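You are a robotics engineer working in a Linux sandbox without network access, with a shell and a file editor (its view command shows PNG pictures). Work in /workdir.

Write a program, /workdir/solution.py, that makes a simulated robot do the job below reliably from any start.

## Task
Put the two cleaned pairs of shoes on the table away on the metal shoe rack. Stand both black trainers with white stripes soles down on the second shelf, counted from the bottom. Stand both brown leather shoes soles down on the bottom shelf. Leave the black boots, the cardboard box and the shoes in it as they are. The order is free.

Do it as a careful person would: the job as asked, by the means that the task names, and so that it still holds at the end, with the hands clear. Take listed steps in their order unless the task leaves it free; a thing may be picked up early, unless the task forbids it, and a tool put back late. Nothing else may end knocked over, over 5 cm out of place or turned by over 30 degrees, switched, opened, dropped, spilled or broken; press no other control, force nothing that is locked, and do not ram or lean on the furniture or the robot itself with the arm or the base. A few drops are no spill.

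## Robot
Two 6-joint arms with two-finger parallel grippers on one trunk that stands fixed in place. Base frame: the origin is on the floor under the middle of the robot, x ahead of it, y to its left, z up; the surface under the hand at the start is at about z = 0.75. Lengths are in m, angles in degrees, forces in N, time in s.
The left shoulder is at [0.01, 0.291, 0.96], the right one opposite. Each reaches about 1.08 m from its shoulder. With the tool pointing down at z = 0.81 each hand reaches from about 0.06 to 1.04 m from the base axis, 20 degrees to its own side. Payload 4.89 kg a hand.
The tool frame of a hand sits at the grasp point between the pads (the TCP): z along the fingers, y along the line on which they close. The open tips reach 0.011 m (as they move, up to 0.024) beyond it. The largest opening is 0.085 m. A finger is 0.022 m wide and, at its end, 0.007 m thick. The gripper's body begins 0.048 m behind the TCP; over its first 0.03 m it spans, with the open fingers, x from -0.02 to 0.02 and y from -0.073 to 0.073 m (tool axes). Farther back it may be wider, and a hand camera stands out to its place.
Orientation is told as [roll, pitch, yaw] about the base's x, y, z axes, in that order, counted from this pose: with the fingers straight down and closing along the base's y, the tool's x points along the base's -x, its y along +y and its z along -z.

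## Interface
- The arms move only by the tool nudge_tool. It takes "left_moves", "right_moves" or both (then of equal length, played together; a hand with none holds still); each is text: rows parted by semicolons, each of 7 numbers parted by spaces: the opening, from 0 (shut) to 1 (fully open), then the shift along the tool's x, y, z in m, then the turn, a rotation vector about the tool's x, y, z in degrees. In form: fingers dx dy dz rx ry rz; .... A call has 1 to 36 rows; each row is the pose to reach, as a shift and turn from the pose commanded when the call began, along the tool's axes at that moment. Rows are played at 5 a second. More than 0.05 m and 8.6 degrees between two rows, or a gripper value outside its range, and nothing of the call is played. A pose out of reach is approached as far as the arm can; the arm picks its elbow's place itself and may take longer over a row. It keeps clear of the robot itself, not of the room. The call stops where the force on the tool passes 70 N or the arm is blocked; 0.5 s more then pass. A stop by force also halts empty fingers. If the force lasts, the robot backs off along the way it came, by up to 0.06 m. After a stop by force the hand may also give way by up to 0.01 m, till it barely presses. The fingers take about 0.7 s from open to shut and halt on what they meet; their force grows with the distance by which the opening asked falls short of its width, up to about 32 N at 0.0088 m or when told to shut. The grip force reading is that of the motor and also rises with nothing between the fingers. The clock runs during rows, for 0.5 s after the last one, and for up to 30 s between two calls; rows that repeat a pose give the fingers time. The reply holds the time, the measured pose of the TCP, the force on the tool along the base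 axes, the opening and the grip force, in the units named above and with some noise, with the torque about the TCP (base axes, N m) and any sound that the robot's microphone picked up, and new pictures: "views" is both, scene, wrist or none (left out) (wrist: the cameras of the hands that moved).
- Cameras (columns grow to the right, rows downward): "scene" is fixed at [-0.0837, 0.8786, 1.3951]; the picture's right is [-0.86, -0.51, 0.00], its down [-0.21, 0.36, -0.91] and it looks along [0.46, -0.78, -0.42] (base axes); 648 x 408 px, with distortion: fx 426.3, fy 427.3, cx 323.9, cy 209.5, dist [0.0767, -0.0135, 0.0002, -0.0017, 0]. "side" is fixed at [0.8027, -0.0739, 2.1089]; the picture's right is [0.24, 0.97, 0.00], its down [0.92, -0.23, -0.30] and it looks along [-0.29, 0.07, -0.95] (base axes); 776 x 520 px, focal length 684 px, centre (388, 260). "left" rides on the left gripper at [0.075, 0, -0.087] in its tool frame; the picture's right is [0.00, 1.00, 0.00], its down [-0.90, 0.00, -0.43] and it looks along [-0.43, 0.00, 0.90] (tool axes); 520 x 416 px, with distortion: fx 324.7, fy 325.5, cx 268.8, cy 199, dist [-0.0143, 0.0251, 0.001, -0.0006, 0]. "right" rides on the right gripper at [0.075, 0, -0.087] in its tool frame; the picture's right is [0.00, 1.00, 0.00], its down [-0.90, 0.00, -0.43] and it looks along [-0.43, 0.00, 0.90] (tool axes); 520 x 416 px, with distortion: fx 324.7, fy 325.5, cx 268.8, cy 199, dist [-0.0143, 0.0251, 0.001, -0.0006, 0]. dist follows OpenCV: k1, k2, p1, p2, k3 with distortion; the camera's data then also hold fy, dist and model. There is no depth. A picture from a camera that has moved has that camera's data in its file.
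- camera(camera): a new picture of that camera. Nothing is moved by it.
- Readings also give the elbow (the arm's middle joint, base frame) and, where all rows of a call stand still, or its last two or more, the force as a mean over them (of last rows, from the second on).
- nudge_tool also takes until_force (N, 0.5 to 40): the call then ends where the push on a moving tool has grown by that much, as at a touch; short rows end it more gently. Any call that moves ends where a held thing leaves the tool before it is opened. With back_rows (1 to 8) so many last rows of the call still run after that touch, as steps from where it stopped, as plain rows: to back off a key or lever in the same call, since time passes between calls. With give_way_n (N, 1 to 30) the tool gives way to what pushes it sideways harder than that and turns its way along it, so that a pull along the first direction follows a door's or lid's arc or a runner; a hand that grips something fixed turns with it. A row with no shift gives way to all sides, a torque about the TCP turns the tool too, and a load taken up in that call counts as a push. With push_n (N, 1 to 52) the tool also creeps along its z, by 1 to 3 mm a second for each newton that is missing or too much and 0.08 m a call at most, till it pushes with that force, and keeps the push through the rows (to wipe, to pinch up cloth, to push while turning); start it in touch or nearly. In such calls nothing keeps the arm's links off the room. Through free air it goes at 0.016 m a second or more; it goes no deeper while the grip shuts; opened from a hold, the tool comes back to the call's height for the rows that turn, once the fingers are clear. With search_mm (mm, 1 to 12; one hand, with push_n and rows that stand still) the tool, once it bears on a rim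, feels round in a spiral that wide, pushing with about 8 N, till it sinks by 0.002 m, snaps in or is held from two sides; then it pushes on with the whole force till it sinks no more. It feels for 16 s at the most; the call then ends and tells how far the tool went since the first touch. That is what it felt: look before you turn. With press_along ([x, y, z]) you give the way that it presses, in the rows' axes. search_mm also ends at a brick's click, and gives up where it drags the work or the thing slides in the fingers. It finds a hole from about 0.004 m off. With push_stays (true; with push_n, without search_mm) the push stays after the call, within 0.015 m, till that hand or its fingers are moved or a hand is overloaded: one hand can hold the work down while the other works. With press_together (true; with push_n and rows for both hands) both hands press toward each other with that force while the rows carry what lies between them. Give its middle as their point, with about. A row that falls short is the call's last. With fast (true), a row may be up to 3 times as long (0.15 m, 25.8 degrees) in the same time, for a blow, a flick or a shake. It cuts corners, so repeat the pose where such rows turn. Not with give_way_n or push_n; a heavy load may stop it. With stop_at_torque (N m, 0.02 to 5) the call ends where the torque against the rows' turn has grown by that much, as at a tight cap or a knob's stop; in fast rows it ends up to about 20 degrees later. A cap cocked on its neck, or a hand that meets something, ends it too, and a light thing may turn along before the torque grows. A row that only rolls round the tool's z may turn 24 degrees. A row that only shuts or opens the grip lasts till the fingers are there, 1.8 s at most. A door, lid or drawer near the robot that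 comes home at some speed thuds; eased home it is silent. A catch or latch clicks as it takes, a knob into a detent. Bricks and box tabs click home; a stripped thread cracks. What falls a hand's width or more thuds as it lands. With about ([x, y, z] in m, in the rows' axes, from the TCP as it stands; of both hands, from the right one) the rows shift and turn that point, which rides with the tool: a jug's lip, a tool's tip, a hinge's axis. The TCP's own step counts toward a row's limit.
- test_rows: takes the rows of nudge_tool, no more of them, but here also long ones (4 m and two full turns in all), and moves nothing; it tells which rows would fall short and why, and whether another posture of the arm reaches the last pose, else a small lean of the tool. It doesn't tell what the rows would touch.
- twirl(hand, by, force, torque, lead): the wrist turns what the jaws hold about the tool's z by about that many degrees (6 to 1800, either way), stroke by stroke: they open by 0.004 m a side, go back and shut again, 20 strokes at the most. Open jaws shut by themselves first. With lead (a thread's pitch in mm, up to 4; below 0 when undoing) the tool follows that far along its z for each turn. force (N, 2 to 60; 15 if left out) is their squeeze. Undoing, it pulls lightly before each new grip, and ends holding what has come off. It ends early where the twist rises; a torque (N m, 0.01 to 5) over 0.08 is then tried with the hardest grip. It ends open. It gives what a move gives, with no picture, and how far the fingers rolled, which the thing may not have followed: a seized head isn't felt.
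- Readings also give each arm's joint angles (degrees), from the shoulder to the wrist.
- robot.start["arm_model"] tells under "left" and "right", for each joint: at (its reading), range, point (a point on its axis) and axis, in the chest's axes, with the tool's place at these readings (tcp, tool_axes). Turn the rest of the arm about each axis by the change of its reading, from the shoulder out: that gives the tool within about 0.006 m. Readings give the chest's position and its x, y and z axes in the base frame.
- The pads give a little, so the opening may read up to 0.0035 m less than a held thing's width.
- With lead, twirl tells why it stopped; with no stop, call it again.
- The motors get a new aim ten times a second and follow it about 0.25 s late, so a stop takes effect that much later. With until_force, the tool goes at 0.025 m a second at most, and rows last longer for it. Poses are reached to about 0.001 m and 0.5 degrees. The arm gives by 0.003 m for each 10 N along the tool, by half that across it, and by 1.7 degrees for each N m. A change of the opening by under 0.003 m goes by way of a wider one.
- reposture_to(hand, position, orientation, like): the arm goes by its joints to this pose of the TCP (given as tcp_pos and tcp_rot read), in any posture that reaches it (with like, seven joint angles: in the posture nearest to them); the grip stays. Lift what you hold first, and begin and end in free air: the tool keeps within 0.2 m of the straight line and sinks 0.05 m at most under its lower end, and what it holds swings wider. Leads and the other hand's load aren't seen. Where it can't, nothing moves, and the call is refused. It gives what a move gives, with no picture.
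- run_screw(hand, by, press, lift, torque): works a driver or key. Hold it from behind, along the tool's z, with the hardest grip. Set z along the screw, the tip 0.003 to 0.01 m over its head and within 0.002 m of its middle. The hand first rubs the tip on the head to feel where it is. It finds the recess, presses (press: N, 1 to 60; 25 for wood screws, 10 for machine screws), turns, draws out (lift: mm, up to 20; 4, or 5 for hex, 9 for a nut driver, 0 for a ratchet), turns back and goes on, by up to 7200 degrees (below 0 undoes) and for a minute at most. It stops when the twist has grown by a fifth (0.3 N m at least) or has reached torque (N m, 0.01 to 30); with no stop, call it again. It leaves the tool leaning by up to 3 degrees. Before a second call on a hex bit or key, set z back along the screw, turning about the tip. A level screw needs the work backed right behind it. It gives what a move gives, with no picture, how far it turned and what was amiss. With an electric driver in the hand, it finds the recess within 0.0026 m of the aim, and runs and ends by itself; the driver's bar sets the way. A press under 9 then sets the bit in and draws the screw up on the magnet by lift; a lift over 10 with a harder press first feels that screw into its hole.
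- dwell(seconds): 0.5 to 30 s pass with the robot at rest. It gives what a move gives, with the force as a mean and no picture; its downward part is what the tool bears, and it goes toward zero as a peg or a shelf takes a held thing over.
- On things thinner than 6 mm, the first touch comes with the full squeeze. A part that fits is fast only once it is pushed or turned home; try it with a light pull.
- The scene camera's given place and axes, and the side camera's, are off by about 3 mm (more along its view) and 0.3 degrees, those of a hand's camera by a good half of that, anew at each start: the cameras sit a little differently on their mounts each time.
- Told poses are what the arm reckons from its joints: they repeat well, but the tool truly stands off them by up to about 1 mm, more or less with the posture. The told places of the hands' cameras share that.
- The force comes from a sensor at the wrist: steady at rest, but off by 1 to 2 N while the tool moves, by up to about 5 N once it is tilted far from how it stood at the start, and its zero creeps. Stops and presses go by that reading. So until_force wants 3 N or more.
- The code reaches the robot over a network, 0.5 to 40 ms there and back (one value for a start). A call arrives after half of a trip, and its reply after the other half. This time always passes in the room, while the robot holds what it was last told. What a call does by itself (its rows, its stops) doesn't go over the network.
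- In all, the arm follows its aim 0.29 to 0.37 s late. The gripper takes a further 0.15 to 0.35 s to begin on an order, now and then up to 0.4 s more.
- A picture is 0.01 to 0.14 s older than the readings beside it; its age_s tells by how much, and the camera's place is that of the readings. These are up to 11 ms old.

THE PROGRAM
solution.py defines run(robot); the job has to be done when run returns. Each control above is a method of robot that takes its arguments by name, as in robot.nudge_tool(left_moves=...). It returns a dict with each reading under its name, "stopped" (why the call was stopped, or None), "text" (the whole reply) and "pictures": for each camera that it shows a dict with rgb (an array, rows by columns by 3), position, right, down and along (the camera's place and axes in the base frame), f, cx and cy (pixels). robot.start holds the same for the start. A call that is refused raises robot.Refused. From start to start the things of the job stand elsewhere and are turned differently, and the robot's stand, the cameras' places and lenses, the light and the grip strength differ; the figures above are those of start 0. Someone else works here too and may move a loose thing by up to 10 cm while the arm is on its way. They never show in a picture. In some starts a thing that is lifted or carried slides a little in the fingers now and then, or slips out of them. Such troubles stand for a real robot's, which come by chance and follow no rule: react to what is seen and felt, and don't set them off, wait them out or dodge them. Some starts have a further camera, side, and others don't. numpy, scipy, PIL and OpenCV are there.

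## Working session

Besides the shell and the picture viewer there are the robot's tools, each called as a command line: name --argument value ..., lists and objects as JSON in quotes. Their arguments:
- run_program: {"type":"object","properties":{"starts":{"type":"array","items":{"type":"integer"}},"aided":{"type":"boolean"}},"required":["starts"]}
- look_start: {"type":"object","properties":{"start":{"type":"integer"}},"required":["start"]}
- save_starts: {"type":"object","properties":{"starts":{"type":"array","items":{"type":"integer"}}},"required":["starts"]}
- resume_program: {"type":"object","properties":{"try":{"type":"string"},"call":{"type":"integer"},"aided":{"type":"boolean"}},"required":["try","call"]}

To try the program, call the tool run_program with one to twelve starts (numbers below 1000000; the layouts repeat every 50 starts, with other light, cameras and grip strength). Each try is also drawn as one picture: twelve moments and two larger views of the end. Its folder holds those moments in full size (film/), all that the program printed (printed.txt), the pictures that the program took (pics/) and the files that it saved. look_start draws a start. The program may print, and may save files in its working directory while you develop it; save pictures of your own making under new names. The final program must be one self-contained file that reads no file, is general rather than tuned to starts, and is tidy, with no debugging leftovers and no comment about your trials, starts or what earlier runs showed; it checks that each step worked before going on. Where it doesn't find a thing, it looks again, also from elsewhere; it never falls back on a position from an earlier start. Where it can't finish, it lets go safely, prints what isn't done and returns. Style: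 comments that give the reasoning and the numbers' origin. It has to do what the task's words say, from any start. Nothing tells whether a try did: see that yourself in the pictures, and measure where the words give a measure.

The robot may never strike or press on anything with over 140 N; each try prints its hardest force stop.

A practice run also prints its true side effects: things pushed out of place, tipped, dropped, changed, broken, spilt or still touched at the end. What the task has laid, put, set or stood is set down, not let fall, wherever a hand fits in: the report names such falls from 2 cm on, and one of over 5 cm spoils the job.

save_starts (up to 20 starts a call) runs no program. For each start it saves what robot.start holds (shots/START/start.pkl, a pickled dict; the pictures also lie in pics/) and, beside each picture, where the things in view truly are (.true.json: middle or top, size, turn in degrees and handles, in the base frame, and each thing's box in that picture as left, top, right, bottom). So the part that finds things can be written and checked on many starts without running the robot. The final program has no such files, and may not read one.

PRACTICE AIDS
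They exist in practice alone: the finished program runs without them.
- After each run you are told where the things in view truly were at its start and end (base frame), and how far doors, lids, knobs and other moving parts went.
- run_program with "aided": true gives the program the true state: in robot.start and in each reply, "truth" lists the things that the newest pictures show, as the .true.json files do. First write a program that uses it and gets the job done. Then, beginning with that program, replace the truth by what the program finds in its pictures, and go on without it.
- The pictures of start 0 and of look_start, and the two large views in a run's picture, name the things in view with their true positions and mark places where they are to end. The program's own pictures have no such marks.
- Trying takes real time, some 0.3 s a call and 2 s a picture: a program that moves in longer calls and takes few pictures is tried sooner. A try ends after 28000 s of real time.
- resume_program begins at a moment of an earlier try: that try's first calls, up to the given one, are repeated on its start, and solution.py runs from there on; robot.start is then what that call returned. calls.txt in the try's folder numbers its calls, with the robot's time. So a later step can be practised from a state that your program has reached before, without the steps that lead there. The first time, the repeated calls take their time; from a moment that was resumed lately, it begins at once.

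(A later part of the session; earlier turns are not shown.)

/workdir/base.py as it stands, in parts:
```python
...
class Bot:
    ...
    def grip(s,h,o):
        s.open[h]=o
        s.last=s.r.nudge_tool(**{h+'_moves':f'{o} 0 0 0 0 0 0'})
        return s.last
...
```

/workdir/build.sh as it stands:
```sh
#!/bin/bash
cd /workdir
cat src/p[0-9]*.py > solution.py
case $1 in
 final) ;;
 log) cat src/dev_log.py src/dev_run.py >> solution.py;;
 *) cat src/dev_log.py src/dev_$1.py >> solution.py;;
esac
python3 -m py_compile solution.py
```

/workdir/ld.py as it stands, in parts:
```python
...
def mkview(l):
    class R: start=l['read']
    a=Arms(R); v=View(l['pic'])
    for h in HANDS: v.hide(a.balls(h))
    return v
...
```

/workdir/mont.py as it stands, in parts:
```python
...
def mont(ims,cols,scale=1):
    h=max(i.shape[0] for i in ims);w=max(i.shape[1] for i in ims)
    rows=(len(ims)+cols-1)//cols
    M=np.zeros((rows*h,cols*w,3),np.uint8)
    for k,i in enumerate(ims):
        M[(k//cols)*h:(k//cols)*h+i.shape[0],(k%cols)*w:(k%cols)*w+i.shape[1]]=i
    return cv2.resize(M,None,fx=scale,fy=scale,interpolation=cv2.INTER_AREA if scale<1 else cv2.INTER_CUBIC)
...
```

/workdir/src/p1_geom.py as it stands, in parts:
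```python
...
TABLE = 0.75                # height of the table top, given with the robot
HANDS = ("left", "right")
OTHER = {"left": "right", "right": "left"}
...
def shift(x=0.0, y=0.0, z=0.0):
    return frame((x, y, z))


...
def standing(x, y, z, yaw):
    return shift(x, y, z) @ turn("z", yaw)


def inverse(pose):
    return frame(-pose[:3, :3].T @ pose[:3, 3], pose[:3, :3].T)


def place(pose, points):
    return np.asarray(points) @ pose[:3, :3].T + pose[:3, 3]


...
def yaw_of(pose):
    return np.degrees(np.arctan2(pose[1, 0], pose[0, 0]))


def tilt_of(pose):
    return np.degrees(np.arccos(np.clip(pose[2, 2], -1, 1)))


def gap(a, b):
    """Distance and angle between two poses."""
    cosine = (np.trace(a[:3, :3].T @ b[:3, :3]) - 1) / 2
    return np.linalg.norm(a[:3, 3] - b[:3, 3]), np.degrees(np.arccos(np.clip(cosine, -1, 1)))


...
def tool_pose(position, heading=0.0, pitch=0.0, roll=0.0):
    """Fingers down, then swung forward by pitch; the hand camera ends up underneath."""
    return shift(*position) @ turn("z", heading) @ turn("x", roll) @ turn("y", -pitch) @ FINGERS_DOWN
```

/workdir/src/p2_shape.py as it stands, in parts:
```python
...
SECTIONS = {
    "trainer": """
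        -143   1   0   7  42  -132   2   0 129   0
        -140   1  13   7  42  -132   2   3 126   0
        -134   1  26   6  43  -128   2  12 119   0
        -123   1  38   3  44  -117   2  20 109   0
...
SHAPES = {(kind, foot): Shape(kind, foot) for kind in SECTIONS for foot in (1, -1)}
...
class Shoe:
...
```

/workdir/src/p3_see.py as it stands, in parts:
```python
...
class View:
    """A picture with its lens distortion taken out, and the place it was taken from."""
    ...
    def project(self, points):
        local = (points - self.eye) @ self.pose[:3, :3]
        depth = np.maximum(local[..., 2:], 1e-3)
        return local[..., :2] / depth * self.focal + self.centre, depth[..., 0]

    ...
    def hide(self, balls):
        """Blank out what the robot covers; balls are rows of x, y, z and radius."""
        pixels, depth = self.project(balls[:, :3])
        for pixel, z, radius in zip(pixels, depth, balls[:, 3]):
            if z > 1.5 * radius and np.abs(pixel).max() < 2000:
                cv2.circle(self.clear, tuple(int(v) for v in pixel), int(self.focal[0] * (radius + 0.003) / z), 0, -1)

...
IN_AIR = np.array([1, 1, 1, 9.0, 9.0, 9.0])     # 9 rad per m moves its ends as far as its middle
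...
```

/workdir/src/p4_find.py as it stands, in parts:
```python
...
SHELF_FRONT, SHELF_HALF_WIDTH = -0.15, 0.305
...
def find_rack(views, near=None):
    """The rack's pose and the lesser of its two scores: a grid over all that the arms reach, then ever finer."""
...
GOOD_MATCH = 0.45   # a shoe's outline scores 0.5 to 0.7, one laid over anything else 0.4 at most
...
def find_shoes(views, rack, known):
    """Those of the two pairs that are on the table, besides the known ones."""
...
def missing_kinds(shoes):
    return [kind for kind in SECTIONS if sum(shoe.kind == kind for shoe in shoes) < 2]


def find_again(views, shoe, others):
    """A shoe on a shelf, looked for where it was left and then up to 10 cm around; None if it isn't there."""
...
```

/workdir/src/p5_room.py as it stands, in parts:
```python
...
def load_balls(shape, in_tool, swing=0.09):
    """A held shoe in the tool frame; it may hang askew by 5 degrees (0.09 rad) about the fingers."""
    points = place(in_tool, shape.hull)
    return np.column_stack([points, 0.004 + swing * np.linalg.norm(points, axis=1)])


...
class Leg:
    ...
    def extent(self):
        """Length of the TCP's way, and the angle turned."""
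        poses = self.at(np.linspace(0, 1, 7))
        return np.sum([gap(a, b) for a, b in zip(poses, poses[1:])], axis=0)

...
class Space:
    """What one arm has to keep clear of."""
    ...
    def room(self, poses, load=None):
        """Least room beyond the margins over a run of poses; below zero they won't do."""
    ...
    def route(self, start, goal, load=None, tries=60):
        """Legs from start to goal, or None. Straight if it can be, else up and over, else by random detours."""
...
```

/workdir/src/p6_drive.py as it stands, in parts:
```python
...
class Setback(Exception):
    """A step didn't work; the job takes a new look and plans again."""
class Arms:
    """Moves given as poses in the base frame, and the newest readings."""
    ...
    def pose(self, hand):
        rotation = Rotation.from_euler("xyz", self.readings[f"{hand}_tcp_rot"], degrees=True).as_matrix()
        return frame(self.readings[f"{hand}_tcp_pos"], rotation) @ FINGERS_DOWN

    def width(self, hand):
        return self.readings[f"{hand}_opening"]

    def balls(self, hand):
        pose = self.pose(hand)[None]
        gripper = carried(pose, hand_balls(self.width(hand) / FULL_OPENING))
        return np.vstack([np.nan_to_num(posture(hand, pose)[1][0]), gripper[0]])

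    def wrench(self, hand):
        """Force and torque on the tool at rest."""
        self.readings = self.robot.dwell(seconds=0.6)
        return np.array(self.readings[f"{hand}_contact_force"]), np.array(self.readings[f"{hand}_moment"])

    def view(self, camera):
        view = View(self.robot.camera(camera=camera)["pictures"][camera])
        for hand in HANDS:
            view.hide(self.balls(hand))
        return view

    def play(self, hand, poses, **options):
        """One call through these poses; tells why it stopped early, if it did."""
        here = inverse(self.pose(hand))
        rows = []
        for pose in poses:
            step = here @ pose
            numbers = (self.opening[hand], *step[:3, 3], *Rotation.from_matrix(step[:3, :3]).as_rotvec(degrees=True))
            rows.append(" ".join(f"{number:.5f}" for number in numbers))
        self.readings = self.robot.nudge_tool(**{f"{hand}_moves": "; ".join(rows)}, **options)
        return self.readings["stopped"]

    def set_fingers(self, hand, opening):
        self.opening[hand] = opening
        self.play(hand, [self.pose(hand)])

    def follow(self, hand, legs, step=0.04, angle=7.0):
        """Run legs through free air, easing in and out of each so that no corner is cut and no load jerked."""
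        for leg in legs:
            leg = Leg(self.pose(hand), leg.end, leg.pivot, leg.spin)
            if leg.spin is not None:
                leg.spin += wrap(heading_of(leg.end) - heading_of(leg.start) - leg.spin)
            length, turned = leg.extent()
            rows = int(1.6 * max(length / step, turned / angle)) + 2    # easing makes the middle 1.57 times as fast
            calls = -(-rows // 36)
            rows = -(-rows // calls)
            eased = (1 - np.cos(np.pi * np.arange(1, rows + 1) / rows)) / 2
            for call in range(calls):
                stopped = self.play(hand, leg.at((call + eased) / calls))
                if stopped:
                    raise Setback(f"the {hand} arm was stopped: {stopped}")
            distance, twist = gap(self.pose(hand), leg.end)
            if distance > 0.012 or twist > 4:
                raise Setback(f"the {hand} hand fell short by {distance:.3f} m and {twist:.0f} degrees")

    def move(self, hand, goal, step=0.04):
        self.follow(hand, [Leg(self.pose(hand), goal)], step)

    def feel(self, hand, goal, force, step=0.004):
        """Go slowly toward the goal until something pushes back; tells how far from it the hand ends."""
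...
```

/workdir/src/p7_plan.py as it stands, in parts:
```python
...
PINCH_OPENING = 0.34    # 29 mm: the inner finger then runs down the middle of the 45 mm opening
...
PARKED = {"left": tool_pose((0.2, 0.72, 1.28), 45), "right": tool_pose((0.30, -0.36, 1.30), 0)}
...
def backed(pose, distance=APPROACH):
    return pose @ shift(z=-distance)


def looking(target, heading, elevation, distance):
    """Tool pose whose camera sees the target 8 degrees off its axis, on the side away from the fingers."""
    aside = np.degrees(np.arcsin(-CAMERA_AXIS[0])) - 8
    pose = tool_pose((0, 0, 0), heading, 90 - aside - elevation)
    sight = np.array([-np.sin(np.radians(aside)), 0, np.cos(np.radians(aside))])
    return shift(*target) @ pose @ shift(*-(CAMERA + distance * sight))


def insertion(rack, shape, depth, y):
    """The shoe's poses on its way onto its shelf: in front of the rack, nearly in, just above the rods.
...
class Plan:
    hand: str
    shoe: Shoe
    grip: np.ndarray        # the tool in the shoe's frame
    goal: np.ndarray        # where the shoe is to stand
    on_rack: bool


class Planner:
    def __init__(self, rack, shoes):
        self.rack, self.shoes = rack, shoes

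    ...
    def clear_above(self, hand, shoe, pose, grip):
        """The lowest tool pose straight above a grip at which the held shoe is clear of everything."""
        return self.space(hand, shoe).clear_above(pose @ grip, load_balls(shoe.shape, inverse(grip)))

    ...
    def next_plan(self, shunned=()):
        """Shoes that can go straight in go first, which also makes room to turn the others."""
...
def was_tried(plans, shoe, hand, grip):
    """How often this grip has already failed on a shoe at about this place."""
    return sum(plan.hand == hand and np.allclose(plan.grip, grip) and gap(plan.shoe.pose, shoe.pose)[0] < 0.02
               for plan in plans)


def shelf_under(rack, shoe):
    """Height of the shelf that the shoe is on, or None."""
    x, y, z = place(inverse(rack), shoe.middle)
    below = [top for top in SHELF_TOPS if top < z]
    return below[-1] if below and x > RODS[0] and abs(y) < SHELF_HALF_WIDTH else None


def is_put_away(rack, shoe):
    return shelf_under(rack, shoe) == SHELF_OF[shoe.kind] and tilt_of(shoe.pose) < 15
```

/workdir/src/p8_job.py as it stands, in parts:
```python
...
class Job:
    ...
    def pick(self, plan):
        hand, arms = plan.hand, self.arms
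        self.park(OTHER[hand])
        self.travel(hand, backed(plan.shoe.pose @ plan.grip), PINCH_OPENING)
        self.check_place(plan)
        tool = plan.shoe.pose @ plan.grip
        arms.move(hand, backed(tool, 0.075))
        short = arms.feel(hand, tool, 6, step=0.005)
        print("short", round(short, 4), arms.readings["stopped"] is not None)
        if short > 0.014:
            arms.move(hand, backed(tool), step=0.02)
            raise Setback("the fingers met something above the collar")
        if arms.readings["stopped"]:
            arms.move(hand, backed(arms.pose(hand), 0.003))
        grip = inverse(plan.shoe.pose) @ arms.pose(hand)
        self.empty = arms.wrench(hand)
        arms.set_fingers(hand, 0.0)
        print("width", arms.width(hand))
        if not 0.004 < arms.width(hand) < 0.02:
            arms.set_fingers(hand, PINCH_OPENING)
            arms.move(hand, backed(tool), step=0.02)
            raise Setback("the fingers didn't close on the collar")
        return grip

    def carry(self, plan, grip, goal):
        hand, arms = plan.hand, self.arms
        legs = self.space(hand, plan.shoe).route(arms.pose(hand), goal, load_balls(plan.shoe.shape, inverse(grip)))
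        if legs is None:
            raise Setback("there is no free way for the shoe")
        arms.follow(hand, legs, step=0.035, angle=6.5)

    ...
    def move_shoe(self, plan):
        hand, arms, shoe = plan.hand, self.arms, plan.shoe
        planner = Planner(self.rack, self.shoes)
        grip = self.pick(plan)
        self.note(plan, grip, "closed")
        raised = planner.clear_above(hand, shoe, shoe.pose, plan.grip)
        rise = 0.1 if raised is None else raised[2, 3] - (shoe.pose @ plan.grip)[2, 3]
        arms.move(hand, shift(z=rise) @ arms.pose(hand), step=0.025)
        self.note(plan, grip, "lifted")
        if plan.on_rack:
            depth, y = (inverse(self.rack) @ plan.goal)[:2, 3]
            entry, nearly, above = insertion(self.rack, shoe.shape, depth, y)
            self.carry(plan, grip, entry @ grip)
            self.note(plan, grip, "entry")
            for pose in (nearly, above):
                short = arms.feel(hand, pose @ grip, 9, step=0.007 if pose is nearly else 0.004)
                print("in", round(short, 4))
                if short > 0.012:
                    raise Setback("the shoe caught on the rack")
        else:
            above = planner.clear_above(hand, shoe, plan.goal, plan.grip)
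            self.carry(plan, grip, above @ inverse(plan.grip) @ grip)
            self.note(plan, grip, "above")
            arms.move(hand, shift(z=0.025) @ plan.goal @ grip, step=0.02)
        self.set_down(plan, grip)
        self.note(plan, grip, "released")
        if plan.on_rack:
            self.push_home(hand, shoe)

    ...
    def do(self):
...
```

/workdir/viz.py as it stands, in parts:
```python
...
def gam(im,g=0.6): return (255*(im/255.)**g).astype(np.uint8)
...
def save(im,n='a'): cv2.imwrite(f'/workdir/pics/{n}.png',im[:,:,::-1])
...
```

```bash
cd /workdir && cat > src/p8_site.py <<'E'
# --------------------------------------------------------------------------
# Getting about and looking
# --------------------------------------------------------------------------

class Site:
    """Where the rack and the shoes are known to be, and the moves of empty hands among them."""

    def __init__(self, robot):
        self.arms = Arms(robot)
        self.rack = shift(x=0.76)       # until it is found, keep off all the room that it could take up
        self.shoes = []
        self.views = []                 # the newest pictures of the table

    def space(self, hand, without=None):
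        return Space(hand, self.rack, [shoe for shoe in self.shoes if shoe is not without],
                     self.arms.balls(OTHER[hand]), self.arms.opening[hand])

    def try_travel(self, hand, goal, opening=1.0):
        """Take the empty hand to the goal if there is a free way."""
        space = self.space(hand)
        space.opening = max(space.opening, opening)
        legs = space.route(self.arms.pose(hand), goal)
        if legs is None:
            return False
        self.arms.opening[hand] = opening
        self.arms.follow(hand, legs)
        return True

    def travel(self, hand, goal, opening=1.0):
        if not self.try_travel(hand, goal, opening):
            raise Setback(f"there is no free way for the {hand} hand")

    def park(self, hand):
        self.travel(hand, PARKED[hand])

    def look(self, hand, target, sights):
        """A list with one picture of the target, from the first free one of (heading, elevation, distance)."""
        for sight in sights:
            if self.try_travel(hand, looking(target, *sight)):
                return [self.arms.view(hand)]
        return []

    def table_views(self, elevations=(86, 80, 72)):
        """Four pictures from above that overlap, so that each shoe shows whole and from two sides."""
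        sights = [(0, elevation, distance) for elevation in elevations for distance in (0.58, 0.5)]
        views = []
        for hand, x, y in (("left", -0.45, 0.33), ("right", -0.45, -0.02),
                           ("right", -0.33, -0.2), ("left", -0.31, 0.15)):
            views += self.look(hand, place(self.rack, (x, y, TABLE)), sights)
        return views

    def shelf_views(self, shoes, elevations):
        """Two pictures of some shoes on a shelf, one from either side of their heels."""
        target = np.mean([shoe.middle for shoe in shoes], axis=0)
        hand = "left" if target[1] > 0 else "right"
        self.park(OTHER[hand])
        views = []
        for side in (1, -1):
            views += self.look(hand, target, [(side * heading, elevation, distance) for heading in (20, 10)
                                              for elevation in elevations for distance in (0.46, 0.4)])
        return views

    def locate_rack(self):
        """Tells whether the rack was found. In its true place it scores 0.2 or more, elsewhere under 0.1."""
        for y, z, pitch in ((0.2, 1.2, 38), (0.15, 1.28, 30), (0.25, 1.15, 48)):
            for hand, side in zip(HANDS, (1, -1)):
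                self.travel(hand, tool_pose((0.38, side * y, z), 0, pitch))
            rack, score = find_rack([self.arms.view(hand) for hand in HANDS])
            if score > 0.13:
                self.rack = rack
                # Pictures from above tell its distance better, but alone they could mistake one rod for the next.
                rack, score = find_rack(self.table_views(), near=rack)
                if score > 0.13:
                    self.rack = rack
                return True
        return False

    def check_shelves(self):
        """Look for the shoes that were left on the shelves; those that aren't seen there get a match of 0."""
        shelved = [shoe for shoe in self.shoes if shelf_under(self.rack, shoe)]
        for shoe in shelved:
            shoe.match = 0.0
        for elevations, kind in itertools.product(((24, 30), (36, 16)), SECTIONS):
            unseen = [shoe for shoe in shelved if shoe.kind == kind and not shoe.match]
            views = self.shelf_views(unseen, elevations) if unseen else []
            for shoe in unseen:
                found = find_again(views, shoe, [other for other in shelved if other is not shoe])
                if found:
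                    shoe.pose, shoe.match = found.pose, found.match
        return shelved

    def survey(self):
        """Find all four shoes anew: somebody may have moved one, or one may have fallen."""
        shelved = self.check_shelves()
        seen = [shoe for shoe in shelved if shoe.match]
        found, self.views = [], []
        for elevations in ((86, 80, 72), (64, 56)):
            if missing_kinds(seen + found):
                self.views += self.table_views(elevations)
                found = find_shoes(self.views, self.rack, seen)
        self.shoes = seen + found
        # One that shows nowhere else may still be on its shelf, so its place stays taken.
        for shoe in shelved:
            if not shoe.match and shoe.kind in missing_kinds(self.shoes):
                self.shoes.append(shoe)


E
cat > src/p9_job.py <<'E'
# --------------------------------------------------------------------------
# Moving one shoe
# --------------------------------------------------------------------------

EMPTY = 0.003       # a pinched collar reads 7 to 13 mm, empty fingers nothing


class Transfer:
    """Carries out one plan. Whatever goes wrong, it ends with the hand empty and free."""

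    def __init__(self, site, plan, second_go):
        self.site, self.arms, self.plan = site, site.arms, plan
        self.hand, self.shoe, self.grip = plan.hand, plan.shoe, plan.grip
        self.second_go = second_go      # the shoe was doubted here before, and then found here again
        self.home = None                # the tool's pose where it took the shoe
        self.entry = None               # the tool's pose in front of the rack, while it is farther in
        self.width = 0.0

    @property
    def tool(self):
        return self.arms.pose(self.hand)

    @property
    def space(self):
        return self.site.space(self.hand, without=self.shoe)

    @property
    def load(self):
        return load_balls(self.shoe.shape, inverse(self.grip))

    def carry_out(self):
        self.approach()
        try:
            self.pinch()
            self.lift()
            if self.plan.on_rack:
                self.shelve()
            else:
                self.stand()
        except Setback:
            if self.home is not None and self.arms.width(self.hand) > EMPTY:
                self.put_back()
            raise
        finally:
            self.let_go()
        if self.plan.on_rack:
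            self.push_home()

    def approach(self):
        """Go to 10 cm before the grip and see from there that the shoe is still in its place."""
        self.site.park(OTHER[self.hand])
        self.site.travel(self.hand, backed(self.shoe.pose @ self.grip), PINCH_OPENING)
        view = self.arms.view(self.hand)
        # From so near, a shoe in its place scores 0.43 or more and one that has been moved mostly under 0.36.
        if fit_shoe([view], self.shoe, 0.004).match < 0.38 and not self.second_go:
            raise Setback("the shoe is no longer where it was seen")
        others = [shoe for shoe in self.site.shoes if shoe is not self.shoe]
        self.shoe.pose = fit_shoe(self.site.views + [view], self.shoe, 0.004, others=others).pose

    def pinch(self):
        goal = self.shoe.pose @ self.grip
        self.arms.move(self.hand, backed(goal, 0.075))
        # A knuckle may come to rest on the heel 1 cm early; the pads are 4 cm long, so that will do.
        if self.arms.feel(self.hand, goal, 6, step=0.005) > 0.014:
            raise Setback("the fingers met something above the collar")
        if self.arms.readings["stopped"]:
            self.arms.move(self.hand, backed(self.tool, 0.003))
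        self.arms.set_fingers(self.hand, 0.0)
        self.width = self.arms.width(self.hand)
        if not 0.004 < self.width < 0.02:
            raise Setback("the fingers didn't close on the collar")
        self.home, self.grip = self.tool, inverse(self.shoe.pose) @ self.tool

    def lift(self):
        raised = self.space.clear_above(self.tool, self.load)
        self.arms.move(self.hand, shift(z=0.1) @ self.tool if raised is None else raised, step=0.025)
        self.check_hold()

    def carry(self, goal):
        legs = None if goal is None else self.space.route(self.tool, goal, self.load)
        if legs is None:
            raise Setback("there is no free way for the shoe")
        self.arms.follow(self.hand, legs, step=0.035, angle=6.5)

    def see_load(self):
        """How the shoe really hangs, seen from the side by the other hand; None if that can't be told."""
        self.shoe.pose = self.tool @ inverse(self.grip)
        side = 1 if self.hand == "left" else -1
        views = self.site.look(OTHER[self.hand], self.shoe.middle,
                               [(side * heading, elevation, distance) for distance in (0.38, 0.46)
                                for elevation in (40, 55, 70) for heading in (75, 55, 35)])
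        self.site.park(OTHER[self.hand])
        seen = fit_shoe(views, self.shoe, 0.03, IN_AIR)
        return seen if seen.match > GOOD_MATCH else None

    def check_hold(self, closely=False):
        """The collar's thickness varies, so a slide mostly changes the opening; a picture tells how far it went."""
        width, self.width = self.width, self.arms.width(self.hand)
        changed = abs(width - self.width) > 0.001
        if self.width > EMPTY and (closely or changed):
            seen = self.see_load()
            if seen:
                ends = np.outer((-0.1, 0.12), (1, 0, 0))
                heel, toe = place(seen.pose, ends) - place(self.shoe.pose, ends)
                # The way into the rack leaves this much room under the heel and about the toe.
                if heel[2] < -0.012 or np.linalg.norm(toe) > 0.03:
                    self.grip = inverse(seen.pose) @ self.tool
                    raise Setback("the shoe has slid in the fingers")
            elif changed or not self.second_go:
                raise Setback("the shoe doesn't hang as it should")
        if self.arms.width(self.hand) < EMPTY:
            raise Setback("the shoe has slipped out")

    def set_down(self):
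        """Lower the shoe until it bears; 7 N is twice its weight, so the toe and the heel are both down then."""
        goal = self.plan.goal @ self.grip
        if self.arms.feel(self.hand, shift(z=-0.015) @ goal, 7, step=0.002) > 0.035:
            raise Setback("the shoe came down on something")
        if self.arms.width(self.hand) < EMPTY:
            raise Setback("the shoe has slipped out")
        self.shoe.pose = self.plan.goal

    def stand(self):
        self.carry(self.space.clear_above(self.plan.goal @ self.plan.grip, self.load))
        self.check_hold()
        self.set_down()

    def shelve(self):
        depth, y = (inverse(self.site.rack) @ self.plan.goal)[:2, 3]
        entry, nearly, above = (pose @ self.grip for pose in insertion(self.site.rack, self.shoe.shape, depth, y))
        self.carry(entry)
        self.check_hold(closely=True)
        self.entry = entry
        for goal, step in ((nearly, 0.007), (above, 0.004)):
            if self.arms.feel(self.hand, goal, 9, step) > 0.012:
                raise Setback("the shoe caught on the rack")
        self.set_down()

    def put_back(self):
        """Return the shoe to where it stood; if no free way is known, feel the way there."""
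        if self.entry is not None:
            self.arms.feel(self.hand, self.entry, 15)
        try:
            self.carry(self.space.clear_above(self.home, self.load))
        except Setback:
            if self.arms.width(self.hand) > EMPTY:
                self.arms.feel(self.hand, shift(z=max(0.1, self.tool[2, 3] - self.home[2, 3])) @ self.home, 12)
        if self.arms.width(self.hand) > EMPTY:
            self.arms.feel(self.hand, shift(z=self.home[2, 3] - 0.015 - self.tool[2, 3]) @ self.tool, 7, step=0.002)
        self.shoe.pose = self.plan.origin

    def let_go(self):
        """Open, and leave the shoe the way the fingers came, or upward if there is no room for that."""
        self.arms.set_fingers(self.hand, PINCH_OPENING)
        ways = [backed(self.tool), shift(z=0.08) @ self.tool, backed(self.tool, 0.05)]
        self.arms.move(self.hand, max(ways, key=lambda way: min(self.space.room(way), -0.005)), step=0.02)

    def push_home(self):
        """Slide the shoe the last 3 cm, until its heel is flush with the rack's front."""
        rack = self.site.rack
        x, y, z = place(inverse(rack) @ self.shoe.pose, (-self.shoe.shape.length / 2, 0, 0))
        # At this pitch the fingertips reach 20 mm ahead of the TCP and meet the heel just above its sole.
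        start, end = (rack @ tool_pose((tip - 0.02, y, z + 0.04), 0, 42) for tip in (x - 0.03, SHELF_FRONT))
        if x < SHELF_FRONT - 0.008 and self.site.try_travel(self.hand, start, 0.25):
            short = self.arms.feel(self.hand, end, 12)
            self.shoe.pose = self.shoe.pose @ shift(x=max(0, SHELF_FRONT - x - short))
            self.arms.move(self.hand, backed(shift(x=-0.02) @ self.tool, 0.02))


# --------------------------------------------------------------------------
# The job
# --------------------------------------------------------------------------

ROUNDS = 24     # four shoes need four to eight moves; the rest is for setbacks


def put_shoes_away(site):
    failed, idle = [], 0
    for _ in range(ROUNDS):
        plan = None
        try:
            site.survey()
            if sum(is_put_away(site.rack, shoe) and shoe.match > 0 for shoe in site.shoes) == 4:
                return
            plan = Planner(site.rack, site.shoes).next_plan(failed)
            if plan is None:
                idle += 1
                if idle == 2:
                    return
                continue
            second_go = any(gap(other.origin, plan.origin)[0] < 0.01 for other in failed)
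            Transfer(site, plan, second_go).carry_out()
        except Setback as setback:
            print(f"Setback: {setback}.")
            failed += [plan] if plan else []


def run(robot):
    site = Site(robot)
    try:
        if site.locate_rack():
            put_shoes_away(site)
        else:
            print("The shoe rack wasn't found.")
        for hand in HANDS:
            site.try_travel(hand, PARKED[hand])
    except Setback as setback:
        print(f"Setback: {setback}.")
    for kind, name in (("trainer", "trainers are on the second"), ("leather", "leather shoes are on the bottom")):
        count = sum(shoe.kind == kind and is_put_away(site.rack, shoe) and shoe.match > 0 for shoe in site.shoes)
        print(f"{'Done' if count == 2 else 'Not done'}: {count} of 2 {name} shelf.")
E
rm src/p8_job.py
python3 - <<'E'
s=open('/workdir/src/p7_plan.py').read()
s=s.replace('''    on_rack: bool

''','''    on_rack: bool

    def __post_init__(self):
        self.origin = self.shoe.pose

''',1).replace("gap(plan.shoe.pose, shoe.pose)[0] < 0.02","gap(plan.origin, shoe.pose)[0] < 0.02")
open('/workdir/src/p7_plan.py','w').write(s)
s=open('/workdir/src/p6_drive.py').read()
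s=s.replace('''        self.readings = self.robot.nudge_tool(**{f"{hand}_moves": "; ".join(rows)}, **options)
''','''        try:
            self.readings = self.robot.nudge_tool(**{f"{hand}_moves": "; ".join(rows)}, **options)
        except self.robot.Refused as refusal:
            raise Setback(f"a move was refused: {refusal}") from None
''')
s=s.replace('''            length, turned = leg.extent()
            rows = int(1.6''','''            length, turned = leg.extent()
            if length < 0.002 and turned < 1.5:
                continue
            rows = int(1.6''')
old=s[s.index("    def wrench(self"):s.index("    def view(self")]
s=s.replace(old,'')
open('/workdir/src/p6_drive.py','w').write(s)
E
cat > src/dev_log.py <<'E'


import pickle, time, os, sys, builtins
LOG=[]
_ARMS=[]
def _logged(self,camera):
    r=self.robot.camera(camera=camera)
    f=sys._getframe(1)
    while f.f_code.co_name in('look','<listcomp>'): f=f.f_back
    LOG.append(dict(tag=f.f_code.co_name,cam=camera,pic=r['pictures'][camera],truth=r.get('truth'),read={k:v for k,v in self.readings.items() if k not in('pictures','truth','arm_model')}))
    o=f.f_locals.get('self')
    if isinstance(o,Transfer): LOG[-1].update(expect=o.shoe.pose,kind=o.shoe.kind,foot=o.shoe.shape.foot)
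    o=getattr(o,'site',o)
    if isinstance(o,Site): LOG[-1].update(rack=o.rack,shoes=[(s.kind,s.shape.foot,s.pose) for s in o.shoes])
    view=View(r['pictures'][camera])
    for hand in HANDS: view.hide(self.balls(hand))
    return view
Arms.view=_logged
def dump():
    for l in LOG:
        if 'rgb' in l['pic']: l['pic']=dict(l['pic']); l['pic']['png']=cv2.imencode('.png',l['pic'].pop('rgb'))[1]
    pickle.dump(LOG,open('log.pkl','wb'))
def dbg(*a): builtins.print(*a,file=open('dbg.txt','a'))
def print(*a):
    dbg('!!',*a)
    if not a[0].startswith('Done'): builtins.print(*[str(x)[:110] for x in a])
E
cat > src/dev_run.py <<'E'
def _sh(s,rack):
    p=inverse(rack)@s.pose
    return f'{s.kind[0]}{s.shape.foot:+d}({p[0,3]*1000:.0f},{p[1,3]*1000:.0f},{p[2,3]*1000:.0f}|{yaw_of(p):.0f}'+(f' tilt{tilt_of(p):.0f}' if tilt_of(p)>3 else '')+f' m{s.match:.2f})'
def _wrap(cls,name,after=None,before=None):
    f=getattr(cls,name)
    def g(self,*a,**k):
        if before: before(self,*a,**k)
        r=f(self,*a,**k)
        if after: after(self,r,*a,**k)
        return r
    setattr(cls,name,g)
_wrap(Site,'locate_rack',lambda s,r: dbg('rack',s.rack[:2,3].round(3),round(yaw_of(s.rack),1)))
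_wrap(Site,'survey',lambda s,r: dbg(f'survey t{s.arms.readings["time"]} log{len(LOG)}',*[_sh(x,s.rack) for x in s.shoes]))
_wrap(Transfer,'carry_out',before=lambda s: dbg('plan',s.hand,_sh(s.shoe,s.site.rack),s.grip[:3,3].round(3),'RACK' if s.plan.on_rack else 'table',_sh(Shoe(s.shoe.shape,s.plan.goal),s.site.rack),'2nd' if s.second_go else ''))
_wrap(Arms,'feel',lambda s,r,hand,goal,force,step=0: dbg(f'   feel {sys._getframe(2).f_code.co_name} short{r*1000:.0f} w{s.width(hand)*1000:.1f} t{s.readings["time"]}',(s.readings['stopped'] or '')[:30]))
_wrap(Transfer,'pinch',lambda s,r: dbg(f'   closed w{s.width*1000:.1f} g{s.arms.readings[s.hand+"_grip_force"]}'))
_wrap(Transfer,'check_hold',before=lambda s,closely=False: dbg(f'   hold w{s.arms.width(s.hand)*1000:.1f}'))
_wrap(Transfer,'put_back',before=lambda s: dbg(f'   PUT BACK t{s.arms.readings["time"]}'))
_fit=fit_shoe
def fit_shoe(views,shoe,reach,*a,**k):
    r=_fit(views,shoe,reach,*a,**k); n=sys._getframe(1).f_code.co_name
    if n in('approach','see_load'):
        e=np.outer((-0.1,0.12),(1,0,0)); d=((place(r.pose,e)-place(shoe.pose,e))@shoe.pose[:3,:3]*1000).round().astype(int)
        dbg(f'   {n} n{len(views)} m{r.match:.2f} heel{d[0]} toe{d[1]} log{len(LOG)-1}')
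    return r
_run=run
def run(robot):
    try: _run(robot)
    finally: dump()
E
./build.sh log
```

```text
(no output)
```

run_program --starts '[8,9]' --aided true

```text
start 8: the program ran to its end; ended at 601 s after 233 calls; force stops 0; side effects: none; picture: runs/011_start8/film.png
truly, at the start (base frame, m): black trainer middle [0.773, 0.135, 0.811], turned -76.0 degrees; second rack shelf top [0.998, -0.027, 1.046], turned -90.0 degrees; black trainer middle [0.537, 0.257, 0.811], turned 156.0 degrees; leather shoe middle [0.54, -0.016, 0.792], turned -64.0 degrees; bottom rack shelf top [0.998, -0.027, 0.871], turned -90.0 degrees; leather shoe middle [0.695, -0.252, 0.792], turned 0.0 degrees
truly, at the end (base frame, m): black trainer middle [0.987, 0.007, 1.107], turned 2.0 degrees; second rack shelf top [0.998, -0.027, 1.046], turned -90.0 degrees; black trainer middle [0.989, 0.169, 1.107], turned 2.0 degrees; leather shoe middle [0.978, -0.077, 0.913], turned -7.0 degrees; bottom rack shelf top [0.998, -0.027, 0.871], turned -90.0 degrees; leather shoe middle [0.978, 0.088, 0.913], turned 0.0 degrees
truly, parts that move: front box flap turns from -245 (shut) to 0 (open) degrees: 0.1 at the start, 0.1 to 0.1 on the way, 0.1 at the end; right box flap turns from -255 (shut) to 0 (open) degrees: 0.1 at the start, 0.1 to 0.1 on the way, 0.1 at the end; scrubber handle turns from 0 (shut) to 80 (open) degrees: 14.9 at the start, 14.9 to 14.9 on the way, 14.9 at the end; back box flap turns from -95 (shut) to 0 (open) degrees: 0 at the start, 0 to 0 on the way, 0 at the end
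Setback: the fingers met something above the collar.

start 9: the program ran to its end; ended at 653 s after 246 calls; force stops 0; side effects: none; picture: runs/011_start9/film.png
truly, at the start (base frame, m): black trainer middle [0.677, 0.15, 0.811], turned 84.0 degrees; second rack shelf top [0.948, -0.027, 1.046], turned -90.0 degrees; black trainer middle [0.455, 0.1, 0.811], turned 72.0 degrees; leather shoe middle [0.49, -0.151, 0.792], turned 0.0 degrees; bottom rack shelf top [0.948, -0.027, 0.871], turned -90.0 degrees; leather shoe middle [0.645, -0.252, 0.792], turned 0.0 degrees
truly, at the end (base frame, m): black trainer middle [0.941, 0.008, 1.107], turned 3.0 degrees; second rack shelf top [0.948, -0.027, 1.046], turned -90.0 degrees; black trainer middle [0.942, 0.167, 1.107], turned 2.0 degrees; leather shoe middle [0.929, -0.079, 0.913], turned -5.0 degrees; bottom rack shelf top [0.948, -0.027, 0.871], turned -90.0 degrees; leather shoe middle [0.929, 0.089, 0.913], turned 3.0 degrees
truly, parts that move: front box flap turns from -245 (shut) to 0 (open) degrees: 0.1 at the start, 0.1 to 0.1 on the way, 0.1 at the end; right box flap turns from -255 (shut) to 0 (open) degrees: 0.1 at the start, 0.1 to 0.1 on the way, 0.1 at the end; back box flap turns from -95 (shut) to 0 (open) degrees: 0 at the start, 0 to 0 on the way, 0 at the end
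Setback: the shoe has slipped out.
Setback: the right arm was stopped: stopped in row 11 (right hand): the held thing left the tool; the commande
Setback: the shoe has slipped out.
```

```bash
cd /workdir; cp -r src bak/src_011; cat runs/011_start9/dbg.txt
```

```text
rack [ 0.947 -0.028] 0.0
survey t30.8 log10 t+1(-493,126,750|72 m0.58) t-1(-271,176,750|84 m0.62) l+1(-457,-124,750|0 m0.56) l-1(-303,-224,750|1 m0.58)
plan left t+1(-493,126,750|72 m0.58) [-0.072  0.028  0.093] RACK t+1(-40,192,1046|0 m0.00) 
   approach n1 m0.70 heel[0 2 0] toe[ 0 -1  0] log10
   approach n5 m0.59 heel[0 1 0] toe[0 0 0] log10
   feel pinch short0 w29.1 t52.4 
   closed w12.0 g33.1
   hold w12.0
   hold w10.9
   see_load n1 m0.75 heel[ 3 -6 -2] toe[ 3  1 -7] log11
   feel shelve short1 w10.9 t83.2 
   feel shelve short1 w10.9 t86.1 
   feel set_down short18 w10.9 t87.8 stopped in row 6 (left hand): 
   feel push_home short1 w21.3 t99.0 
survey t121.3 log18 t+1(-7,197,1046|2 m0.68) t-1(-271,176,750|84 m0.63) l+1(-457,-125,750|-0 m0.55) l-1(-303,-224,750|1 m0.58)
plan right l+1(-457,-125,750|-0 m0.55) [-0.068  0.026  0.064] RACK l+1(-50,-42,871|0 m0.00) 
   approach n1 m0.58 heel[1 0 0] toe[1 0 0] log18
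   approach n5 m0.55 heel[1 0 0] toe[1 0 0] log18
   feel pinch short14 w29.1 t143.6 stopped in row 13 (right hand)
   closed w8.4 g34.1
   hold w8.1
   hold w8.1
   see_load n1 m0.64 heel[ 1 -5  1] toe[ 1 -5  0] log19
   feel shelve short0 w8.1 t173.6 
   feel shelve short1 w8.1 t176.9 
   feel set_down short16 w8.1 t178.8 stopped in row 7 (right hand):
   feel push_home short1 w21.6 t189.6 
survey t235.9 log28 t+1(-7,197,1046|2 m0.68) l+1(-16,-53,871|-5 m0.66) t-1(-271,176,750|84 m0.63) l-1(-302,-225,750|1 m0.56)
plan right l-1(-302,-225,750|1 m0.56) [-0.068  0.026  0.064] RACK l-1(-50,-218,871|0 m0.00) 
   approach n1 m0.52 heel[1 0 0] toe[ 1 -3  0] log28
   approach n5 m0.54 heel[0 0 0] toe[0 0 0] log28
   feel pinch short8 w29.7 t258.0 stopped in row 14 (right hand)
   closed w8.4 g33.5
   hold w0.0
!! Setback: the shoe has slipped out.
survey t309.8 log37 t+1(-7,197,1046|2 m0.69) l+1(-16,-53,871|-5 m0.65) t-1(-271,176,750|84 m0.63) l-1(-311,-219,750|2 m0.55)
plan right l-1(-311,-219,750|2 m0.55) [-0.068 -0.026  0.064] RACK l-1(-50,112,871|0 m0.00) 
   approach n1 m0.59 heel[2 0 0] toe[2 0 0] log37
   approach n5 m0.56 heel[1 0 0] toe[1 0 0] log37
   feel pinch short3 w28.3 t332.3 stopped in row 14 (right hand)
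   closed w11.5 g33.1
   hold w11.5
!! Setback: the right arm was stopped: stopped in row 11 (right hand): the held thing left the tool; the commanded pose is now the measured one.
survey t386.0 log46 t+1(-7,197,1046|2 m0.69) l+1(-16,-53,871|-5 m0.64) t-1(-271,176,750|84 m0.63) l-1(-361,-209,750|-5 m0.54)
plan right l-1(-361,-209,750|-5 m0.54) [-0.068  0.026  0.064] RACK l-1(-50,-218,871|0 m0.00) 
   approach n1 m0.52 heel[1 0 0] toe[ 1 -3  0] log46
   approach n5 m0.52 heel[0 0 0] toe[ 0 -1  0] log46
   feel pinch short11 w28.8 t408.1 stopped in row 14 (right hand)
   closed w8.1 g33.4
   hold w0.0
!! Setback: the shoe has slipped out.
survey t459.5 log55 t+1(-7,196,1046|2 m0.69) l+1(-16,-53,871|-5 m0.64) t-1(-271,176,750|84 m0.63) l-1(-369,-205,750|-4 m0.54)
plan right l-1(-369,-205,750|-4 m0.54) [-0.068 -0.026  0.064] RACK l-1(-50,112,871|0 m0.00) 2nd
   approach n1 m0.59 heel[ 2 -1  0] toe[2 0 0] log55
   approach n5 m0.55 heel[ 1 -1  0] toe[1 0 0] log55
   feel pinch short4 w28.8 t481.6 stopped in row 14 (right hand)
   closed w11.2 g33.7
   hold w10.9
   hold w10.9
   see_load n1 m0.63 heel[ 2 10  0] toe[2 1 3] log56
   feel shelve short0 w8.7 t515.1 
   feel shelve short1 w8.7 t518.4 
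   feel set_down short21 w8.7 t519.8 stopped in row 5 (right hand):
   feel push_home short1 w21.6 t529.4 
survey t569.4 log65 t+1(-7,197,1046|2 m0.70) l+1(-20,-49,871|-5 m0.67) l-1(-20,119,871|3 m0.68) t-1(-271,176,750|84 m0.64)
plan left t-1(-271,176,750|84 m0.64) [-0.072  0.028  0.093] RACK t-1(-40,32,1046|0 m0.00) 
   approach n1 m0.70 heel[0 1 0] toe[0 3 0] log65
   approach n5 m0.64 heel[0 0 0] toe[0 0 0] log65
   feel pinch short1 w28.3 t587.5 
   closed w9.5 g33.5
   hold w9.5
   hold w8.4
   see_load n1 m0.73 heel[ 5 -5 -3] toe[  4   3 -10] log66
   feel shelve short0 w8.4 t615.1 
   feel shelve short2 w8.4 t618.0 
   feel set_down short19 w8.4 t619.7 stopped in row 6 (left hand): 
   feel push_home short1 w20.7 t631.4 
survey t645.3 log71 t+1(-7,196,1046|2 m0.69) l+1(-20,-49,871|-5 m0.66) l-1(-20,120,871|4 m0.68) t-1(-8,39,1046|3 m0.71)
!! Done: 2 of 2 trainers are on the second shelf.
!! Done: 2 of 2 leather shoes are on the bottom shelf.
```

View /workdir/runs/011_start9/film.png

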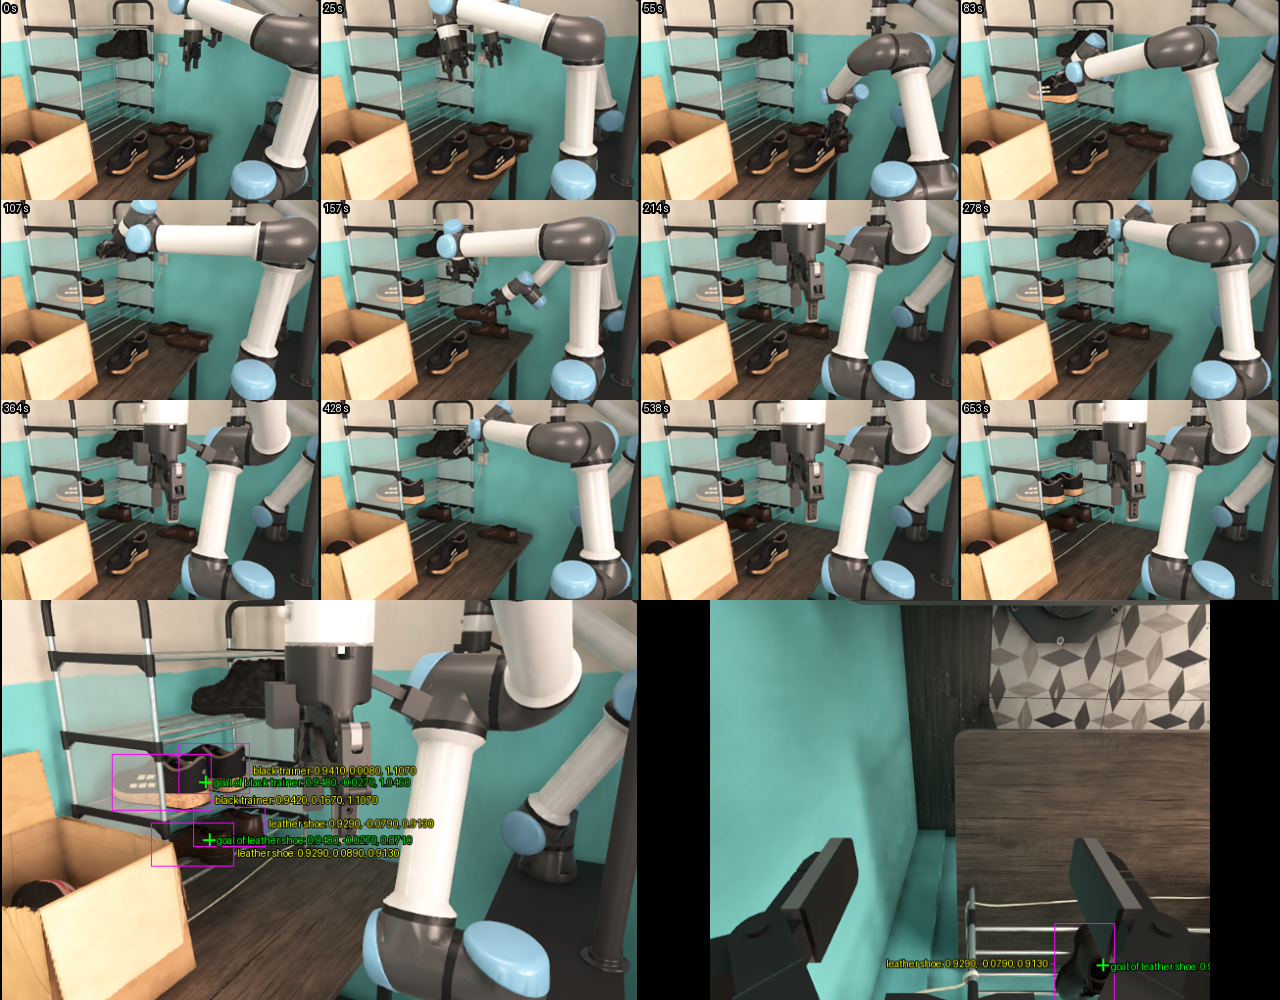

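```bash
cd /workdir && grep -hE "plan|pinch|closed|hold|see_load|!!" runs/011_start8/dbg.txt | cut -c1-110; grep -h -A2 "plan.*leather.*True" runs/00[89]_start*/printed.txt | grep -v "^--" | paste - - - | awk '{print $2,$6,$7,$8,$9,$(NF-4),$(NF-3),$(NF-2),$NF}'; cat > t.py <<'E'
from ld import *
L=load('011_start9'); ims=[]
for k in (19,56):
    l=L[k]; v=mkview(l); h=OTHER[l['cam']]; px=v.project(np.array(l['read'][h+'_tcp_pos']))[0]
    ims.append(cv2.resize(cv2.getRectSubPix(gam(v.rgb,.5),(150,150),tuple(map(float,px))),(600,600),interpolation=cv2.INTER_CUBIC))
save(mont(ims,2))
E
python3 t.py
```

```text
plan right l+1(-459,5,750|-64 m0.56) [-0.068 -0.026  0.064] RACK l+1(-50,-42,871|-0 m0.00) 
   feel pinch short1 w29.2 t54.8 
   closed w11.1 g42.3
   hold w10.1
   see_load n1 m0.67 heel[4 5 3] toe[  3 -14  10] log11
   hold w10.1
   see_load n1 m0.66 heel[3 5 2] toe[  2 -18   5] log12
plan right l-1(-301,-228,750|0 m0.56) [-0.068  0.026  0.064] RACK l-1(-50,114,871|-0 m0.00) 
   feel pinch short17 w29.2 t158.1 stopped in row 13 (right hand)
!! Setback: the fingers met something above the collar.
plan right l-1(-302,-228,750|0 m0.57) [-0.068 -0.026  0.064] RACK l-1(-50,114,871|-0 m0.00) 2nd
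   feel pinch short9 w29.6 t205.5 stopped in row 14 (right hand)
   closed w9.2 g42.9
   hold w9.2
   hold w9.2
   see_load n1 m0.65 heel[1 8 1] toe[1 0 5] log27
plan left t+1(-461,279,750|156 m0.66) [-0.1    0.028  0.09 ] table t+1(-385,160,750|-60 m0.00) 
   feel pinch short1 w29.2 t307.9 
   closed w9.2 g43.1
   hold w9.2
   hold w9.2
plan left t+1(-389,159,750|-59 m0.59) [-0.072  0.028  0.093] RACK t+1(-40,192,1046|-0 m0.00) 
   feel pinch short1 w29.2 t375.4 
   closed w12.0 g42.9
   hold w12.0
   hold w12.0
   see_load n1 m0.72 heel[-2 -5 -2] toe[-3  1 -9] log42
plan left t-1(-227,160,750|-76 m0.59) [-0.105 -0.028  0.09 ] table t-1(-305,160,750|-0 m0.00) 
   feel pinch short1 w29.6 t469.0 
   closed w10.7 g42.9
   hold w10.7
   hold w10.7
plan left t-1(-311,171,750|5 m0.65) [-0.072  0.028  0.093] RACK t-1(-40,29,1046|-0 m0.00) 
   feel pinch short0 w29.2 t531.6 
   closed w9.2 g42.8
   hold w9.2
   hold w9.2
   see_load n1 m0.73 heel[ 5 -8 -2] toe[5 2 1] log61
!! Done: 2 of 2 trainers are on the second shelf.
!! Done: 2 of 2 leather shoes are on the bottom shelf.
right -0.077] -4 [-0.068 0.026] short 0.0112 True 0.0087
right -0.181] 2 [-0.068 0.026] short 0.0105 True 0.008
left -84 [-0.068 0.026] True short 0.0075 True 0.0095
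right -0.252] 0 [-0.068 0.026] short 0.0056 True 0.0092
right -0.151] 0 [-0.068 0.026] short 0.0095 True 0.0093
right -0.252] 0 [-0.068 0.026] short 0.0062 True 0.009
right -0.302] 0 [-0.068 -0.026] short 0.01 True 0.0091
right -0.088] 121 [-0.068 0.026] short 0.0085 True 0.0096
right -0.101] 0 [-0.068 0.026] short 0.0053 True 0.0104
right -0.202] 0 [-0.068 0.026] short 0.004 True 0.0092
right -0.201] 0 [-0.068 0.026] short 0.009 True 0.0092
right -0.302] 0 [-0.068 0.026] True [-0.05 -0.206] 170.5
0.0039 plan right leather [ True [-0.05 -0.042] 12.1
0.0065 plan right leather [ True [-0.05 -0.21] 140.3
0.003 plan right leather [ True [-0.05 -0.042] 83.5
0.0072 plan right leather [ True [-0.05 0.121] 148.1
0.0043     short 0.0043 True 0.0092
```

View /workdir/pics/a.png

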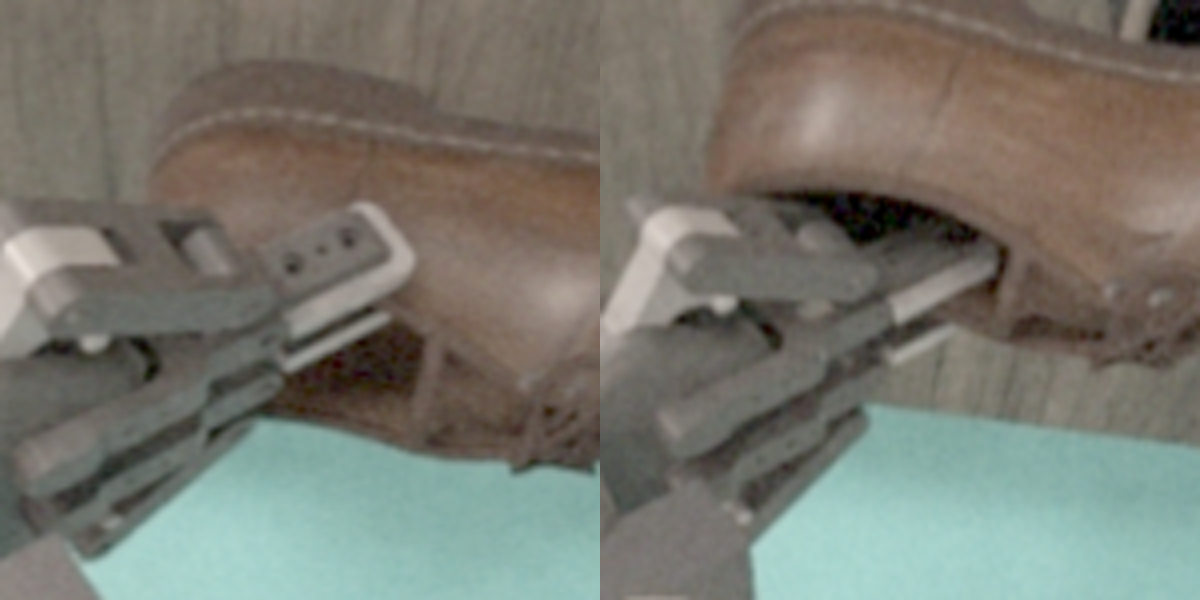

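```bash
cd /workdir && cat > src/dev_exp.py <<'E'
KIND={'black trainer':'trainer','leather shoe':'leather'}
def tshoes(truth): return [Shoe(SHAPES[KIND[t['name']],1],standing(t['centre'][0],t['centre'][1],TABLE,t['yaw'])) for t in truth if t['name'] in KIND]
def run(robot):
    site=Site(robot); arms=site.arms; h='right'
    T=robot.camera(camera='scene')['truth']+robot.start['truth']
    site.rack=shift(*[t for t in T if t['name']=='bottom rack shelf'][0]['top'][:2])
    site.shoes=list({tuple(s.pose[:2,3]):s for s in tshoes(T)}.values())
    shoe=min((s for s in site.shoes if s.kind=='leather'),key=lambda s:s.pose[0,3])
    site.park('left')
    def now():
        c=[s for s in tshoes(robot.camera(camera=h)['truth']) if s.kind=='leather']
        shoe.pose=min(c,key=lambda s:gap(s.pose,shoe.pose)[0]).pose
    site.travel(h,backed(shoe.pose@tool_pose((-.068,.026,.064),0,45)),.34); now()
    base=dict(x=-.068,y=.026,yaw=-3,roll=6,op=.34,p=45)
    V=[{},dict(x=-.060),dict(x=-.053),dict(y=.029),dict(y=.032),dict(y=.023),dict(yaw=3),dict(yaw=-9),dict(yaw=-15),dict(roll=0),dict(roll=12),dict(op=.26),dict(op=.2),dict(p=40),dict(p=35),
       dict(x=-.060,op=.26),dict(x=-.060,y=.029),dict(x=-.060,yaw=-9),dict(x=-.060,roll=0)]
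    for side in (1,-1):
      for v in V:
        q={**base,**v}; g=tool_pose((q['x'],side*q['y'],.064),side*q['yaw'],q['p'],side*q['roll'])
        arms.opening[h]=q['op']; arms.move(h,backed(shoe.pose@g,.07)); now(); P=shoe.pose
        arms.move(h,backed(P@g,.05)); r=robot.dwell(seconds=.5); f0,m0=np.array(r[h+'_contact_force']),np.array(r[h+'_moment'])
        s=arms.feel(h,backed(P@g,-.02),5,step=.003); r=robot.dwell(seconds=.5)
        f=(np.array(r[h+'_contact_force'])-f0)@P[:3,:3]; m=(np.array(r[h+'_moment'])-m0)@P[:3,:3]
        a=(inverse(P)@arms.pose(h))[:3,3]
        arms.move(h,backed(arms.pose(h),.06),step=.02); now(); d=inverse(P)@shoe.pose
        dbg(side,v,f'short{(s-.02)*1000:.0f}',(a*1000).round(),'F',f.round(1),'M',m.round(2),'moved',(place(d,(-.08,0,0))[:2]*1000+(80,0)).round(),round(yaw_of(d)))
E
./build.sh exp
```

```text
(no output)
```

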